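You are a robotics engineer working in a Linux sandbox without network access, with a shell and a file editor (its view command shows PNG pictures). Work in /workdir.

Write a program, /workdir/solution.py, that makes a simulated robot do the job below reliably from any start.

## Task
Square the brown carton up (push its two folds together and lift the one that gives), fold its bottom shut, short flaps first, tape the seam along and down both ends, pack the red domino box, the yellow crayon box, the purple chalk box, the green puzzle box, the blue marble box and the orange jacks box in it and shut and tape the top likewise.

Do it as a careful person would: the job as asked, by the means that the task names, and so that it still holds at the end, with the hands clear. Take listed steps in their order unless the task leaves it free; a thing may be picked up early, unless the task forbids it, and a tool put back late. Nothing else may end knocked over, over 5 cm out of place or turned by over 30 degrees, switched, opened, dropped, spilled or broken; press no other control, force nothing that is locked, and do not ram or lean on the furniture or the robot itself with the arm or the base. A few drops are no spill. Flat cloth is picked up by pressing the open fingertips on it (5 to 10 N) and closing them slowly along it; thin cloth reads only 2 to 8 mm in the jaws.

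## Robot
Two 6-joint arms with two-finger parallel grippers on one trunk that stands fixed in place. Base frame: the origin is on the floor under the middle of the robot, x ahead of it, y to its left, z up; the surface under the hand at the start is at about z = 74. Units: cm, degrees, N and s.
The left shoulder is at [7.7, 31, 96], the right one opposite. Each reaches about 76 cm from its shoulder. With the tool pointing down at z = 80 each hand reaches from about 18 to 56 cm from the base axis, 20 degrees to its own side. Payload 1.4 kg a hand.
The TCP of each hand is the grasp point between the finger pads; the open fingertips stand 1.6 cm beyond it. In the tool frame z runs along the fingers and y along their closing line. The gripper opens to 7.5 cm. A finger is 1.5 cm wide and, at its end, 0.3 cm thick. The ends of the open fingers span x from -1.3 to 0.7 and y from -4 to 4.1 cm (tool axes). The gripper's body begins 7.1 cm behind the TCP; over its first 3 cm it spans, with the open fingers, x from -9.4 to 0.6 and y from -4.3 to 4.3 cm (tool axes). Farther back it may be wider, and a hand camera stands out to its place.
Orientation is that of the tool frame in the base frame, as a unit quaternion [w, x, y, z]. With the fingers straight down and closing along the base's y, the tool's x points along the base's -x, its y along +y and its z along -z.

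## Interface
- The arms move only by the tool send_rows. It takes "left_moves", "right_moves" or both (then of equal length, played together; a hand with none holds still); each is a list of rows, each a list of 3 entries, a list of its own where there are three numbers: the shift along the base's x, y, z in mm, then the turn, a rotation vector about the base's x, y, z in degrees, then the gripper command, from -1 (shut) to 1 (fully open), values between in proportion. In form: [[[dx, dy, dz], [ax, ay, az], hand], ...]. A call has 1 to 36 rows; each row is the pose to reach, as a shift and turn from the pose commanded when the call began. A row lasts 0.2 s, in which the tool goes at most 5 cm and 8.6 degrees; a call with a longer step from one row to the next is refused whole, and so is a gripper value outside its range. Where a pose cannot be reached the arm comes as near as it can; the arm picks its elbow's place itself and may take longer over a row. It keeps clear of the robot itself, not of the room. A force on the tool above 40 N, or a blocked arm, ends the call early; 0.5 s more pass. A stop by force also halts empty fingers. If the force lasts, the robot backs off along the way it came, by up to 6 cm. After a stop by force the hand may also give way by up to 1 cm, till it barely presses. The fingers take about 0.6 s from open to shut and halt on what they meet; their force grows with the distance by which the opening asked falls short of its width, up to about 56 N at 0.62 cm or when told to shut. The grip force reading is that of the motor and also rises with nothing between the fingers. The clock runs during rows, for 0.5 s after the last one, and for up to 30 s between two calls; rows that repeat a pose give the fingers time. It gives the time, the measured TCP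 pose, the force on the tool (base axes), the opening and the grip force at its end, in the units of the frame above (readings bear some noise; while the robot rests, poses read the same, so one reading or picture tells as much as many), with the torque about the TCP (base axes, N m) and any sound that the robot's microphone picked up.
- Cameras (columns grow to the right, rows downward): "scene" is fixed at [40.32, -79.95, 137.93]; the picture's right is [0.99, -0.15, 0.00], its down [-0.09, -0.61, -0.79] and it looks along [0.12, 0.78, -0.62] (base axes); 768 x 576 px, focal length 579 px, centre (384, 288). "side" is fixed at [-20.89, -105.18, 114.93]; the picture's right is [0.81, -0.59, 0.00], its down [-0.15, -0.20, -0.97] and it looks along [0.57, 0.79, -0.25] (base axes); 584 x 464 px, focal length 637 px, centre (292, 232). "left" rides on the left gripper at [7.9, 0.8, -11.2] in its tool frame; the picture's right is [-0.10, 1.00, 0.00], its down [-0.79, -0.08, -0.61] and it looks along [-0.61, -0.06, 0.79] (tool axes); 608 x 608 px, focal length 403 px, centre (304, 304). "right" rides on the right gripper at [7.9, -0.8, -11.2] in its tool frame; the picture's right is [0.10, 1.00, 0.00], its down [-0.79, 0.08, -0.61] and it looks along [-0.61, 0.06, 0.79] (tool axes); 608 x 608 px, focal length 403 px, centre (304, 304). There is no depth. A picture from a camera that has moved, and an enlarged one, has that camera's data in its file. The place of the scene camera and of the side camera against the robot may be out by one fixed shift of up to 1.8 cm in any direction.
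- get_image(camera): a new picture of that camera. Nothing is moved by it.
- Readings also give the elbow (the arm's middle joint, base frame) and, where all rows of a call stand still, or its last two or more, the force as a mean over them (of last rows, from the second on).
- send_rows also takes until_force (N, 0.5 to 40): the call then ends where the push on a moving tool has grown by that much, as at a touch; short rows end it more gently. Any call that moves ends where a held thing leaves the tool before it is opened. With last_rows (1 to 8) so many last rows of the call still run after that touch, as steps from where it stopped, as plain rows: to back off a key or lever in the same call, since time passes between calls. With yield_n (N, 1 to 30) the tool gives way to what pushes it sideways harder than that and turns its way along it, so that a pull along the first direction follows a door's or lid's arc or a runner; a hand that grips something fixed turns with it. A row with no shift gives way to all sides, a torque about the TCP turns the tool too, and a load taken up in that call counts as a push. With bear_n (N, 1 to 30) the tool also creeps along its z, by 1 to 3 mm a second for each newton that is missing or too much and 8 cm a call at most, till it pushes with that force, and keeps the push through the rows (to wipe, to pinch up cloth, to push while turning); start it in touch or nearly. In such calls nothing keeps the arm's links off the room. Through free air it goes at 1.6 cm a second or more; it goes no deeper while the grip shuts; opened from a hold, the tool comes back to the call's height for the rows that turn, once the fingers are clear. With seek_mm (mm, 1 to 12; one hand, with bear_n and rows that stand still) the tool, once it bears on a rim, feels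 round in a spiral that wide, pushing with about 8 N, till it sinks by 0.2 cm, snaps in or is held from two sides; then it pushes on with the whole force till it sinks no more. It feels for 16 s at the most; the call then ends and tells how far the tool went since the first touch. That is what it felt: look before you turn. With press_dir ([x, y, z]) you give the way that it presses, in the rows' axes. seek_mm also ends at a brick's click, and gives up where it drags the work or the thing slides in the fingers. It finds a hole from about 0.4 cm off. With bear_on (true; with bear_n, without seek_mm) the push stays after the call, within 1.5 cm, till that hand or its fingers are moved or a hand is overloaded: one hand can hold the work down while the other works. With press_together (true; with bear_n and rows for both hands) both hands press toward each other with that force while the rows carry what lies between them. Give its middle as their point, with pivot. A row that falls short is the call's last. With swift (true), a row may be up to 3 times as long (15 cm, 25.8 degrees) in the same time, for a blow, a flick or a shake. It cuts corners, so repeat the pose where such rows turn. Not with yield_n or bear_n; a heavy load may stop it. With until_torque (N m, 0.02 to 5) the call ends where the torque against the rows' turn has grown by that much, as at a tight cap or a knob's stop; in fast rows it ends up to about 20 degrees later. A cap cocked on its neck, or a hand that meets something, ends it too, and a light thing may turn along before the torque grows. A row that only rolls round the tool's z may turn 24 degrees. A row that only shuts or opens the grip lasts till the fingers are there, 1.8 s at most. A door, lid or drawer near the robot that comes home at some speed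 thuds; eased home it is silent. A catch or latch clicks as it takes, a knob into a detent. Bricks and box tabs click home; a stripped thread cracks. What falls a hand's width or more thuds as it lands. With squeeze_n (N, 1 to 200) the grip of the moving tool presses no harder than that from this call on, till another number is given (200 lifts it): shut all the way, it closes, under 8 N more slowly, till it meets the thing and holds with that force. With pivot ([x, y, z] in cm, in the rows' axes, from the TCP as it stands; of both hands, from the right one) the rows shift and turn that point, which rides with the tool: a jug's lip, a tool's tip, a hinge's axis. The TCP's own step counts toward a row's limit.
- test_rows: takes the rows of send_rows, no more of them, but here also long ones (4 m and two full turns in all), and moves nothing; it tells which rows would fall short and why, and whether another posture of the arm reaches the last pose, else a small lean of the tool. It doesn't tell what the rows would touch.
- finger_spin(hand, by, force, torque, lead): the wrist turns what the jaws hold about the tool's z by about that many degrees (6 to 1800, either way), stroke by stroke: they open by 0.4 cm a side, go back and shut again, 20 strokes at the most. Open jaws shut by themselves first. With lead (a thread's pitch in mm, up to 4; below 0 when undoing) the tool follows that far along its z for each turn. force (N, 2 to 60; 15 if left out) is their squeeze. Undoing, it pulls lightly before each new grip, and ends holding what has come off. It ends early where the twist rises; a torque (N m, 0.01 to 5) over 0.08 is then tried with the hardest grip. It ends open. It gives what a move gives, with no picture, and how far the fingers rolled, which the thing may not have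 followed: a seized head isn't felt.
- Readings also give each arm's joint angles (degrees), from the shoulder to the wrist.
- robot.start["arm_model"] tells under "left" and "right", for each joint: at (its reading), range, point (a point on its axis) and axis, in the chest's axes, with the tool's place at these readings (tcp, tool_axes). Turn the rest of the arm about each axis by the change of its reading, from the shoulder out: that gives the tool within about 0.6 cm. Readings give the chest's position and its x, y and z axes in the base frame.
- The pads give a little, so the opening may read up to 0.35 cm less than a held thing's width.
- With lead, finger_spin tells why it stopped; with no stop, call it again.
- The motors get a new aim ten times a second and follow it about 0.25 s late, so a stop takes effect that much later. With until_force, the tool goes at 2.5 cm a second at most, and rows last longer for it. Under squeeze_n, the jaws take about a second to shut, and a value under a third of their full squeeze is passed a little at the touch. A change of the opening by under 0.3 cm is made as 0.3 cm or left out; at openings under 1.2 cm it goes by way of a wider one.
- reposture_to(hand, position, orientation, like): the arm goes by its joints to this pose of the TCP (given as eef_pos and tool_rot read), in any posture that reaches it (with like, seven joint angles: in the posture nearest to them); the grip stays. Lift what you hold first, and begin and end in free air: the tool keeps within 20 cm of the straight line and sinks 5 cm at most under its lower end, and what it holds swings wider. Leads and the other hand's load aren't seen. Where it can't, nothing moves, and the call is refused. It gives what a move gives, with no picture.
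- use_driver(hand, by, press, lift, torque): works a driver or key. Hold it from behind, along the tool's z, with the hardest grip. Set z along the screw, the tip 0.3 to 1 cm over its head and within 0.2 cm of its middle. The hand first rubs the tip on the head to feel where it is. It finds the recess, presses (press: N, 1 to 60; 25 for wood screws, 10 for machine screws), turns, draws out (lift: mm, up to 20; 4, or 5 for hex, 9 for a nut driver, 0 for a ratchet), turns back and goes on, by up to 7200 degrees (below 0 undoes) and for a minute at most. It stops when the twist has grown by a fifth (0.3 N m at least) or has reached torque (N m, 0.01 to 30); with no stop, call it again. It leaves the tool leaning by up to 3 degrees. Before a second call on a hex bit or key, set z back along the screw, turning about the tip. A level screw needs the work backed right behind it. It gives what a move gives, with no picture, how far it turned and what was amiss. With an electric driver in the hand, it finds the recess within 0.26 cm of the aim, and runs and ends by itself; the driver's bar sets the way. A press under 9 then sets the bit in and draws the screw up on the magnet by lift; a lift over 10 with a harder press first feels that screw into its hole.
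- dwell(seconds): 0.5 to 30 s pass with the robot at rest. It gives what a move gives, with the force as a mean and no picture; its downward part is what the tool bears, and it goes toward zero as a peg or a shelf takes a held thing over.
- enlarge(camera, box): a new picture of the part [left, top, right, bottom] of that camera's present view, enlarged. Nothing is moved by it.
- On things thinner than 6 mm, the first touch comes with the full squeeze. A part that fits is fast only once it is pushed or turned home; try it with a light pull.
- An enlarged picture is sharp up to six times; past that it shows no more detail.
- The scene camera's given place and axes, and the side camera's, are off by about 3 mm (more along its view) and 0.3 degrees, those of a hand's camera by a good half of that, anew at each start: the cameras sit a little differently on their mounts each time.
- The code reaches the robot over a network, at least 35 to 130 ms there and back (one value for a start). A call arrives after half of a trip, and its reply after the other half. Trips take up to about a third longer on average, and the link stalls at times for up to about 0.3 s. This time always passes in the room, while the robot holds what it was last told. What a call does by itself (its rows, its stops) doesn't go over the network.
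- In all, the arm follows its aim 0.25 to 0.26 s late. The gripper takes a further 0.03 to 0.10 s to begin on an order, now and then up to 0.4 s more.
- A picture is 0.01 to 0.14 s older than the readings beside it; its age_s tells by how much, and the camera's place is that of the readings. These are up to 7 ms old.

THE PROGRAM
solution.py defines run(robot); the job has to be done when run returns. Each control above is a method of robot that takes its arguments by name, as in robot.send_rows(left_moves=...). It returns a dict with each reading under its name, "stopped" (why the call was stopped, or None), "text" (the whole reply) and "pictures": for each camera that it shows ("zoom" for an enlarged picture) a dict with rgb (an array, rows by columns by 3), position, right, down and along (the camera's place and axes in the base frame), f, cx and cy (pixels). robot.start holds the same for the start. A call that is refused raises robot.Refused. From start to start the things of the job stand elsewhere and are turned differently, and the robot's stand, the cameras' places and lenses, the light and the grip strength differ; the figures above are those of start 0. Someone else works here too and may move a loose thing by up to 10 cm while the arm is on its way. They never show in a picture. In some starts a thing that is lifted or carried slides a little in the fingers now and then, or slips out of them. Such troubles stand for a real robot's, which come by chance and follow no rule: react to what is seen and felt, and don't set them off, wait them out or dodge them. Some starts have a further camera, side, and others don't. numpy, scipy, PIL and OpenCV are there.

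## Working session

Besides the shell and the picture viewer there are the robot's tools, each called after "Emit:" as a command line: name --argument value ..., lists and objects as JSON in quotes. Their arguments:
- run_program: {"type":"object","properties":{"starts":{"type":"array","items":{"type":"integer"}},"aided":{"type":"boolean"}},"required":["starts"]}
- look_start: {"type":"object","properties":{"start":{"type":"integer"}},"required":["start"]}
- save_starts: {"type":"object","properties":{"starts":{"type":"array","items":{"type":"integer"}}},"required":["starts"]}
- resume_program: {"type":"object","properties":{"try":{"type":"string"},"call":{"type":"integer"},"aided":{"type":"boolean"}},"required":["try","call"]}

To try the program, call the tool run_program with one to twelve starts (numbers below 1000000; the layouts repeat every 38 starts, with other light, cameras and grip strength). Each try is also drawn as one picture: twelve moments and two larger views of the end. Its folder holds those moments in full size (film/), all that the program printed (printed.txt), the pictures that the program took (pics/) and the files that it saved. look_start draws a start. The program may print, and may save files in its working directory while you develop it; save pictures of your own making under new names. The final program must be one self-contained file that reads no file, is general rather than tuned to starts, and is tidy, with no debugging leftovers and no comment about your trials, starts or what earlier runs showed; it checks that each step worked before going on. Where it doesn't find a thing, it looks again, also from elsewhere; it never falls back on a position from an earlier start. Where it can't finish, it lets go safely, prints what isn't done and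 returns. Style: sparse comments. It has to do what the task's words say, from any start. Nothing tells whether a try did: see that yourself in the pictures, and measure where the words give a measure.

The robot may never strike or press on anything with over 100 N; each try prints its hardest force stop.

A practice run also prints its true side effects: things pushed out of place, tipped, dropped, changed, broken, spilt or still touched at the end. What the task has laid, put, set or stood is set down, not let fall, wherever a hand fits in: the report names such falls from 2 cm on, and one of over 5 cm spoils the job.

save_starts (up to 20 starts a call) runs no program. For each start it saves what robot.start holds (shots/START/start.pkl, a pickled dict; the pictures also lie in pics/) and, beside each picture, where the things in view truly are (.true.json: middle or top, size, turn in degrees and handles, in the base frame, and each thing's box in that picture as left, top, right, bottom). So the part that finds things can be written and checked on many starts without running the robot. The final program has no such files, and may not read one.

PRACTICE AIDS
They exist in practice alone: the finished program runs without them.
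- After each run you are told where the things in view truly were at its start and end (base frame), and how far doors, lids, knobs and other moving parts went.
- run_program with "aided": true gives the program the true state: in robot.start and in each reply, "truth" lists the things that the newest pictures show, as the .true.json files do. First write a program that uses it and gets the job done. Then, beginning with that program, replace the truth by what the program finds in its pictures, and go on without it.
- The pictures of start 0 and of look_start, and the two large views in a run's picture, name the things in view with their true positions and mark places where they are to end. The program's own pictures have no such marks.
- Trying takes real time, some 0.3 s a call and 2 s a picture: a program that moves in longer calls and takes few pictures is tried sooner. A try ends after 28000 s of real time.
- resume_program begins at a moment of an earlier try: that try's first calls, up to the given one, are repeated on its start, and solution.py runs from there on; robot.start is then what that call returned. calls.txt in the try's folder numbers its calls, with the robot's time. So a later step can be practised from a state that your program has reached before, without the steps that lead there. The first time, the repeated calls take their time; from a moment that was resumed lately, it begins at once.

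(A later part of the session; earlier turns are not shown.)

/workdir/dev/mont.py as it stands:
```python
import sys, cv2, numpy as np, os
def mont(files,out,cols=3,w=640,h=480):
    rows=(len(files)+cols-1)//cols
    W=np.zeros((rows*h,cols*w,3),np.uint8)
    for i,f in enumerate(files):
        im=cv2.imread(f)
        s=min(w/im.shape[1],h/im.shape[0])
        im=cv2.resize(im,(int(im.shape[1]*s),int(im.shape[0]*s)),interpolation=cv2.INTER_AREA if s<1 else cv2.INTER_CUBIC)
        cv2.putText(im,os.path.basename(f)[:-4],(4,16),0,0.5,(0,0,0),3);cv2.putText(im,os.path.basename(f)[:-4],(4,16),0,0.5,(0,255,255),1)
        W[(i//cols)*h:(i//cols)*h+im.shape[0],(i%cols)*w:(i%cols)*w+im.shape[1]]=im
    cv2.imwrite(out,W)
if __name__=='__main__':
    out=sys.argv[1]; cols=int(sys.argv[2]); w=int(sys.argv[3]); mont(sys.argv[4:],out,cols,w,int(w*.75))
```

View /workdir/runs/154_start127/film.png

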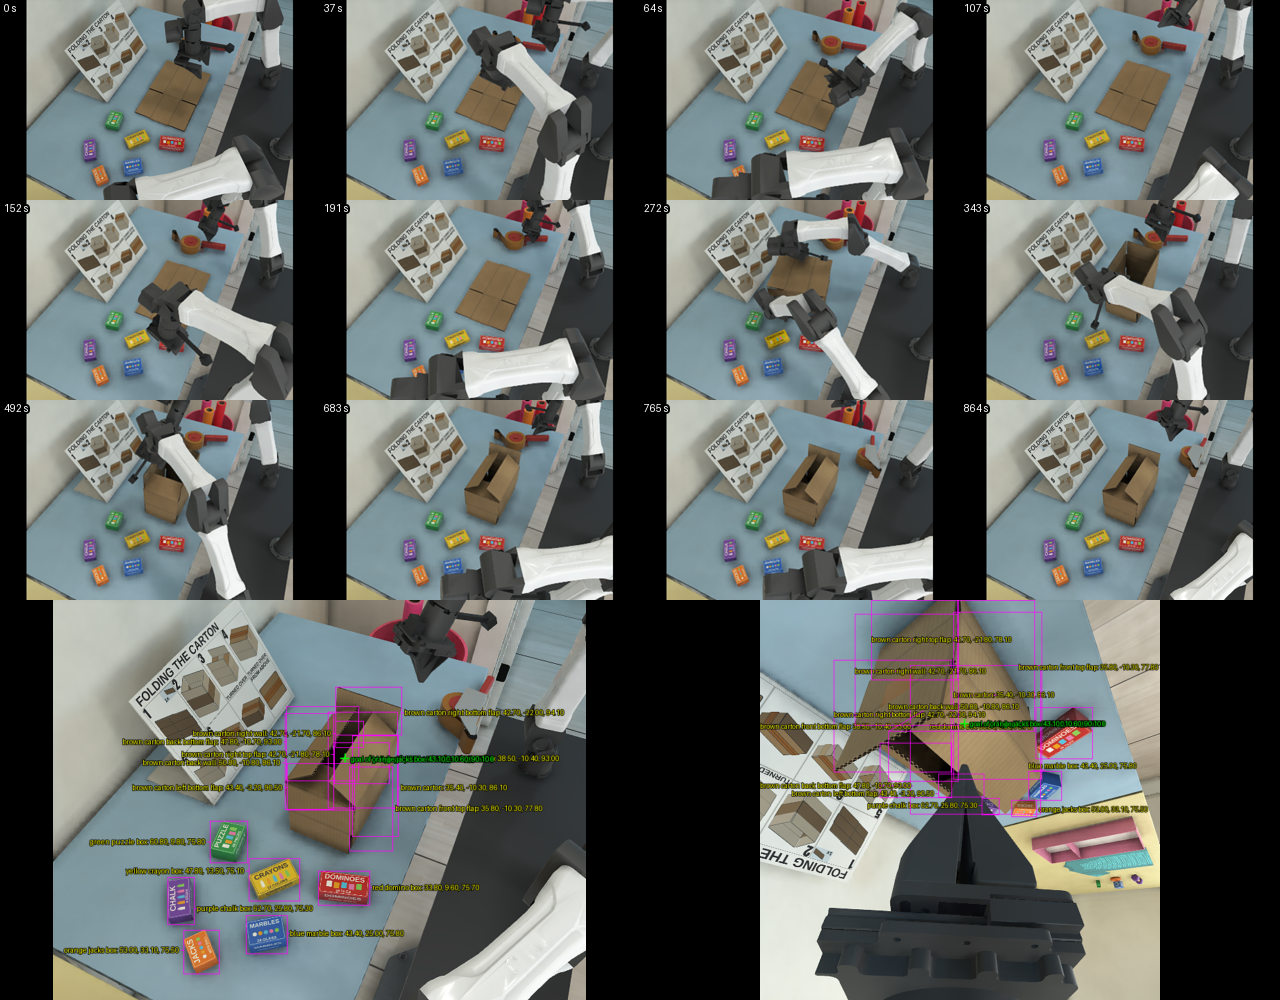

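View /workdir/pics/sheetA.png

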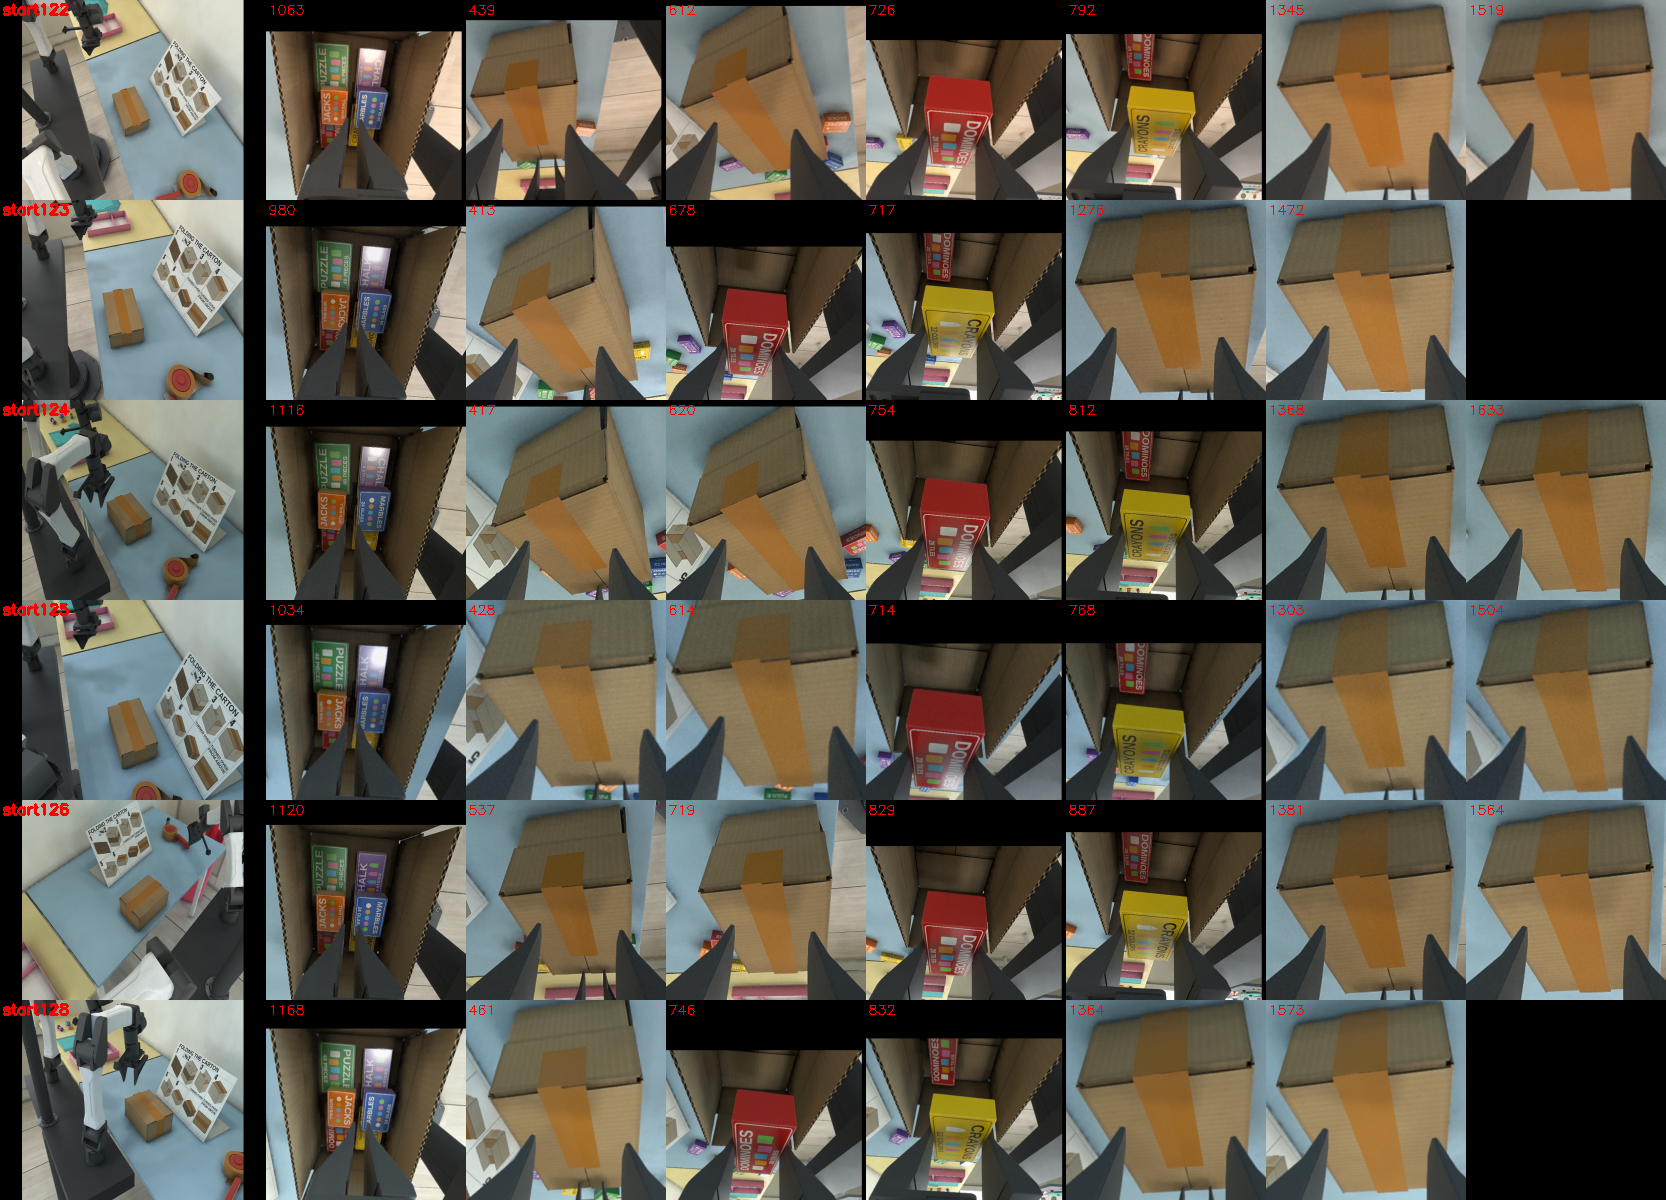

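View /workdir/pics/sheet.png

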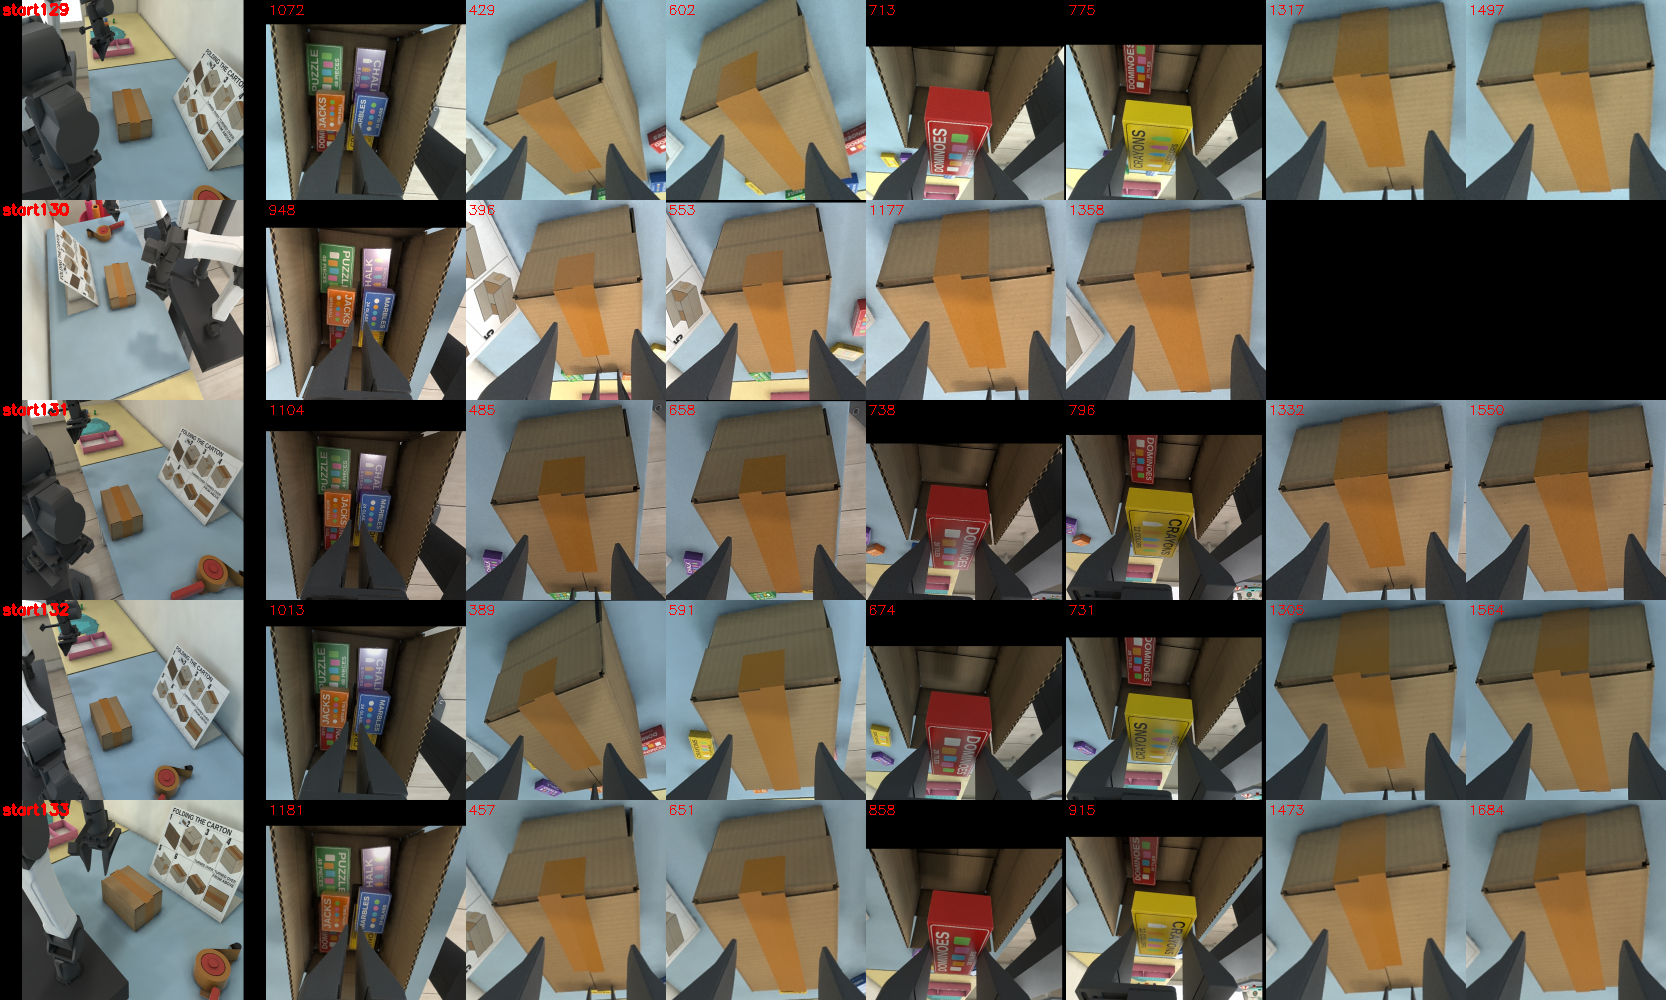

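```bash
cd /workdir && ls runs/154_start127/pics | grep png | sort -n | awk -F_ '$1>195' | tr '\n' ' ' | sed 's/.png//g'; echo; awk '$2>335 && $2<560 {printf "%s:%d:%s ",$1,$2,substr($4,1,4)}' runs/154_start127/calls.txt
```

```text
204_zoom 209_zoom 211_left 226_zoom 229_zoom 234_zoom 236_left 238_right 258_zoom 260_left 262_right 263_zoom 270_zoom 273_left 276_right 277_zoom 282_zoom 284_left 286_right 297_zoom 300_left 303_right 304_zoom 331_zoom 373_zoom 375_right 376_zoom 387_zoom 389_left 390_zoom 418_zoom 421_right 422_zoom 427_right 443_right 444_zoom 490_zoom 493_left 496_right 501_right 510_zoom 512_left 517_zoom 519_right 530_zoom 533_zoom 536_left 540_right 546_zoom 549_left 552_right 559_zoom 562_left 565_right 571_zoom 574_left 577_right 
195:335:send 196:335:enla 197:338:send 198:343:send 199:347:send 200:347:enla 201:348:dwel 202:348:get_ 203:349:dwel 204:350:get_ 205:351:send 206:352:send 207:353:send 208:354:send 209:356:send 210:357:send 211:358:send 212:359:send 213:359:test 214:360:send 215:360:test 216:361:send 217:361:test 218:362:send 219:362:test 220:363:send 221:365:send 222:366:send 223:367:enla 224:368:dwel 225:368:get_ 226:369:dwel 227:369:get_ 228:369:enla 229:372:send 230:373:send 231:375:send 232:376:send 233:382:send 234:382:enla 235:388:send 236:389:dwel 237:389:get_ 238:392:send 239:393:dwel 240:393:get_ 241:398:enla 242:419:send 243:424:send 244:428:send 245:428:enla 246:429:dwel 247:430:get_ 248:431:dwel 249:431:get_ 250:433:send 251:435:send 252:437:send 253:438:send 254:439:send 255:441:send 256:443:send 257:447:send 258:451:send 259:451:enla 260:455:send 261:456:dwel 262:456:get_ 263:459:send 264:460:dwel 265:460:get_ 266:460:enla 267:463:send 268:463:test 269:467:send 270:467:test 271:468:send 272:469:send 273:469:test 274:471:send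 275:471:test 276:473:send 277:473:test 278:475:send 279:476:send 280:478:send 281:480:send 282:480:test 283:481:send 284:481:test 285:483:send 286:483:test 287:485:send 288:485:test 289:487:send 290:487:test 291:489:send 292:489:enla 293:489:test 294:490:send 295:490:test 296:491:send 297:492:test 298:493:send 299:493:test 300:495:send 301:495:test 302:496:send 303:497:test 304:498:send 305:499:test 306:500:send 307:500:test 308:501:send 309:504:send 310:504:test 311:505:send 312:505:test 313:507:send 314:507:test 315:508:send 316:508:test 317:511:send 318:512:test 319:513:send 320:513:test 321:514:send 322:514:test 323:516:send 324:519:send 325:520:send 326:522:send 327:523:send 328:525:send 329:528:send 330:530:send 331:532:send 332:532:enla 333:534:dwel 334:534:get_ 335:534:enla 336:538:send 337:539:send 338:540:send 339:542:send 340:543:send 341:545:send 342:547:send 343:548:send 344:550:send 345:550:enla 346:552:dwel 347:552:get_ 348:552:enla 349:554:send 350:554:test 351:558:send 352:558:test 
```

```bash
cd /workdir && cmp solution.py dev/clean_154.py && echo same && ls && wc -l src2/*.py
```

```text
same
__pycache__
dev
dry.sh
exp
go.sh
l.sh
mk.sh
o.sh
pics
runs
s.sh
shots
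solution.py
src
src2
src2_bak21
start0
t.sh
v.sh
   213 src2/a_kin.py
   298 src2/b_see.py
    80 src2/c_things.py
   433 src2/d_bot.py
    78 src2/e_cal.py
   174 src2/f_look.py
   404 src2/g_hand.py
   231 src2/h_gun.py
   836 src2/i_job.py
  2747 total
```

```bash
cd /workdir && cat dev/sheet.py | head -60; ls -d */154_* 2>/dev/null | head -20; ls -d 154_* 2>/dev/null; cat /tmp/mont.py
```

```text
"""sheet.py NNN [starts]: for each try, the right hand's looks at the taped ends, and the last scene picture"""
import sys, glob, json, os, cv2, numpy as np
rows=[]
for d in sorted(glob.glob(f'/workdir/runs/{sys.argv[1]}_start*'),key=lambda d:int(d.split('start')[1])):
    if sys.argv[2:] and d.split('start')[1] not in sys.argv[2:]: continue
    ims=[]
    for f in sorted(glob.glob(d+'/pics/*_right.json'),key=lambda f:int(os.path.basename(f).split('_')[0])):
        c=json.load(open(f)); p,a=np.array(c['position']),np.array(c['along'])
        if a[1]>0.4 and p[1]<-30 and p[2]>95 and 25<p[0]<65:
            im=cv2.imread(f[:-4]+'png'); h=cv2.cvtColor(cv2.GaussianBlur(im,(0,0),2),cv2.COLOR_BGR2HSV)[:380]
            m=((h[...,0]>8)&(h[...,0]<26)&(h[...,1]>50)).astype('u1'); n,l,st,_=cv2.connectedComponentsWithStats(m)
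            if n<2: continue
            x,y,w,hh,ar=st[1+st[1:,4].argmax()]
            if ar<9000: continue
            r=max(w,hh)//2+12; cx,cy=x+w//2,y+hh//2; im=cv2.copyMakeBorder(im,400,400,400,400,0)[400+cy-r:400+cy+r,400+cx-r:400+cx+r]
            im=cv2.resize(im,(190,190),interpolation=cv2.INTER_AREA); cv2.putText(im,os.path.basename(f).split('_')[0],(2,14),0,.45,(0,0,255),1); ims.append(im)
    last=cv2.resize(cv2.imread(sorted(glob.glob(d+'/film/*.png'))[-1]),(253,190),interpolation=cv2.INTER_AREA); cv2.putText(last,d.split('_')[-1],(2,14),0,.5,(0,0,255),2)
    rows.append(np.hstack([last]+ims)); print(d,len(ims))
W=max(r.shape[1] for r in rows); cv2.imwrite('/workdir/pics/sheet.png',np.vstack([np.pad(r,((0,0),(0,W-r.shape[1]),(0,0))) for r in rows]))
runs/154_start122
runs/154_start123
runs/154_start124
runs/154_start125
runs/154_start126
runs/154_start127
runs/154_start128
runs/154_start129
runs/154_start130
runs/154_start131
runs/154_start132
runs/154_start133
import sys,glob,os,cv2,json,numpy as np
d,lo,hi=sys.argv[1],int(sys.argv[2]),int(sys.argv[3]); S=int(sys.argv[4]) if sys.argv[4:] else 210
fs=sorted(glob.glob(f'/workdir/runs/{d}/pics/*.png'),key=lambda f:int(os.path.basename(f).split('_')[0]))
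print(len(fs),os.path.basename(fs[-1]))
fs=fs[lo:hi or None]
ims=[]
for f in fs:
    im=cv2.resize(cv2.imread(f),(S,S),interpolation=cv2.INTER_AREA); cv2.putText(im,os.path.basename(f)[:-4],(2,14),0,.45,(0,0,255),1); ims.append(im)
    c=json.load(open(f[:-3]+'json'))
    if 'zoom' not in f: print(os.path.basename(f),np.round(c['position'],1),np.round(c['along'],2))
n=max(1,1280//S)
while len(ims)%n: ims.append(np.zeros_like(ims[0]))
cv2.imwrite('/workdir/pics/m.png',np.vstack([np.hstack(ims[i:i+n]) for i in range(0,len(ims),n)]))
```

```bash
cd /workdir && python dev/sheet.py 154 123 128; python /tmp/mont.py 154_start127 250 304 180 | head -40; cat runs/154_start127/printed.txt | tail -30
```

```text
/workdir/runs/154_start123 17
/workdir/runs/154_start128 17
100 577_right.png
Stopped: the gun is out of reach. Not done: folding the bottom shut, turning the carton for the bottom's second strip, taping the bottom's second end, turning it upright, packing the red box, packing the yellow box, packing the purple box, packing the green box, packing the blue box, packing the orange box, folding the top shut, turning the carton for the top's second strip, taping the top's second end, putting the tape gun back.
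While clearing up: the gun is out of reachTraceback (most recent call last):
  File "/tmp/mont.py", line 13, in <module>
    cv2.imwrite('/workdir/pics/m.png',np.vstack([np.hstack(ims[i:i+n]) for i in range(0,len(ims),n)]))
                                      ~~~~~~~~~^^^^^^^^^^^^^^^^^^^^^^^^^^^^^^^^^^^^^^^^^^^^^^^^^^^^^^
    return _nx.concatenate(arrs, 0, dtype=dtype, casting=casting)
           ~~~~~~~~~~~~~~~^^^^^^^^^^^^^^^^^^^^^^^^^^^^^^^^^^^^^^^
ValueError: need at least one array to concatenate
```

```bash
cd /workdir && grep -n "def " src2/i_job.py src2/f_look.py && cat dev/sheet2.py
```

```text
src2/i_job.py:19:def over_carton(T, pts):
src2/i_job.py:28:    def make_room(self):
src2/i_job.py:45:    def waiting_places(self, name):
src2/i_job.py:51:    def see_sleeve(self):
src2/i_job.py:53:        def attempt(angle, T, level, reach):
src2/i_job.py:73:    def square(self):
src2/i_job.py:87:    def bend_over(self):
src2/i_job.py:92:        def on_top(angle):
src2/i_job.py:106:    def raise_fold(self):
src2/i_job.py:113:        def finger(x, z, lean):
src2/i_job.py:116:        def holding(out=0.0, up=0.0):
src2/i_job.py:119:        def fold_at(angle, lean=28):
src2/i_job.py:124:        def squeeze(force):
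src2/i_job.py:165:    def tumble(self):
src2/i_job.py:176:        def hands(F, off, up=0.0):
src2/i_job.py:184:        def squeeze(F):
src2/i_job.py:187:        def spread(F):
src2/i_job.py:207:    def set_on_end(self, after):
src2/i_job.py:218:        def pinch(x, lean, deep):
src2/i_job.py:222:        def before_edge(G):
src2/i_job.py:226:        def merit(G):
src2/i_job.py:248:    def stand(self):
src2/i_job.py:255:    def see_shear(self):
src2/i_job.py:268:    def true_up(self):
src2/i_job.py:281:    def carry_sleeve(self, goal):
src2/i_job.py:288:        def path(hand, lean, along):
src2/i_job.py:311:    def upper(self, near, short, far):
src2/i_job.py:320:    def standing(self, states):
src2/i_job.py:325:    def hinges(self):
src2/i_job.py:329:    def spread_long_flaps(self, most):
src2/i_job.py:336:        def inside(hand, angle, up=0.0):
src2/i_job.py:353:    def fold_short_flaps(self):
src2/i_job.py:374:    def push_short_flaps(self, most, pushing):
src2/i_job.py:379:        def inward(hand, angle):
src2/i_job.py:383:        def on_flap(hand, angle, off=0.5, radius=None):
src2/i_job.py:406:    def fold_far_flap(self, ajar):
src2/i_job.py:411:        def pinch(hand, angle, radius, x=5.8, lean=32, beyond=0.0, back=0.0, off=0.0, tilt=None):
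src2/i_job.py:417:        def end_grip(angle, back=0.0):
src2/i_job.py:420:        def pin(angle, off):
src2/i_job.py:423:        def seen_anew(*shapes, **options):
src2/i_job.py:427:        def turn_in(first):
src2/i_job.py:485:    def pressing(self, hand, across, within):
src2/i_job.py:490:    def fold_near_flap(self):
src2/i_job.py:496:        def on_flap(angle, off=0.0):
src2/i_job.py:517:    def hold_down(self):
src2/i_job.py:533:    def tape_reaches(self, length):
src2/i_job.py:544:    def tape_half(self, length):
src2/i_job.py:562:    def let_up(self):
src2/i_job.py:567:    def fold_and_tape(self):
src2/i_job.py:587:    def tape_on(self):
src2/i_job.py:592:    def turn_over(self):
src2/i_job.py:600:    def way_in(self, name):
src2/i_job.py:608:    def stow(self, name):
src2/i_job.py:634:    def look_inside(self):
src2/i_job.py:644:    def find_fallen(self, name):
src2/i_job.py:657:    def see_inside(self, name):
src2/i_job.py:674:    def ways_to(self, shape, T):
src2/i_job.py:690:    def fish_out(self, name, attempt):
src2/i_job.py:717:    def handy_places(self, name, shape):
src2/i_job.py:725:    def pack(self, name):
src2/i_job.py:729:        def handy(T):
src2/i_job.py:732:        def places():
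src2/i_job.py:735:        def plan():
src2/i_job.py:758:    def recover(self):
src2/i_job.py:777:    def see_flaps(self, views):
src2/i_job.py:779:        def best(states, T):
src2/i_job.py:789:    def persist(self, step, *args):
src2/i_job.py:804:    def steps(self):
src2/i_job.py:805:        def seal(end):
src2/i_job.py:816:    def leave(self):
src2/i_job.py:825:def run(robot):
src2/f_look.py:13:    def __init__(self, robot):
src2/f_look.py:18:    def where(self, name):
src2/f_look.py:21:    def corners(self, name):
src2/f_look.py:25:    def glance(self, hand, target, away=34.0, side=None, steep=65):
src2/f_look.py:40:    def patches(self, view, name):
src2/f_look.py:47:    def scan(self, view, name, shapes):
src2/f_look.py:63:    def sweep(self, hands, near):
src2/f_look.py:78:    def search(self, name, shapes, hands=HANDS):
src2/f_look.py:93:    def see_carton(self, shapes=None, guess=None, reach=1.5, turn=5.0, free=(), views=()):
src2/f_look.py:101:        def best(reach, turn):
src2/f_look.py:118:    def calibrate(self):
src2/f_look.py:122:        def fit(view):
src2/f_look.py:157:    def survey(self):
"""sheet2.py NNN [starts]: per try, the last scene, each look at a taped end, and the last look inside"""
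import sys, glob, json, os, cv2, numpy as np
rows=[]; S=200
def crop(f):
    im=cv2.imread(f[:-4]+'png'); h=cv2.cvtColor(cv2.GaussianBlur(im,(0,0),2),cv2.COLOR_BGR2HSV)[:380]
    m=((h[...,0]>8)&(h[...,0]<26)&(h[...,1]>50)).astype('u1'); n,l,st,_=cv2.connectedComponentsWithStats(m)
    x,y,w,hh,ar=st[1+st[1:,4].argmax()]; r=max(w,hh)//2+12; cx,cy=x+w//2,y+hh//2
    im=cv2.resize(cv2.copyMakeBorder(im,400,400,400,400,0)[400+cy-r:400+cy+r,400+cx-r:400+cx+r],(S,S),interpolation=cv2.INTER_AREA)
    cv2.putText(im,os.path.basename(f).split('_')[0],(2,14),0,.45,(0,0,255),1); return im
for d in sorted(glob.glob(f'/workdir/runs/{sys.argv[1]}_start*'),key=lambda d:int(d.split('start')[1])):
    if sys.argv[2:] and d.split('start')[1] not in sys.argv[2:]: continue
    ends,ins=[],[]
    for f in sorted(glob.glob(d+'/pics/*_right.json'),key=lambda f:int(os.path.basename(f).split('_')[0])):
        c=json.load(open(f)); p,a=np.array(c['position']),np.array(c['along']); k=int(os.path.basename(f).split('_')[0])
        if k>300 and a[1]>0.6 and -0.62<a[2]<-0.4 and p[1]<-36 and 33<p[0]<56 and p[2]>99 and abs(a[0])<.5: ends.append(f)
        if k>600 and a[2]<-0.8 and a[1]>0.3 and -38<p[1]<-30 and 34<p[0]<48 and p[2]>102: ins.append(f)
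    last=cv2.resize(cv2.imread(sorted(glob.glob(d+'/film/*.png'))[-1]),(S*4//3,S),interpolation=cv2.INTER_AREA); cv2.putText(last,d.split('_')[-1],(2,14),0,.5,(0,0,255),2)
    rows.append(np.hstack([last]+[crop(f) for f in ins[-1:]+ends])); print(d,len(ins),len(ends))
W=max(r.shape[1] for r in rows); cv2.imwrite('/workdir/pics/sheet.png',np.vstack([np.pad(r,((0,0),(0,W-r.shape[1]),(0,0))) for r in rows]))
```

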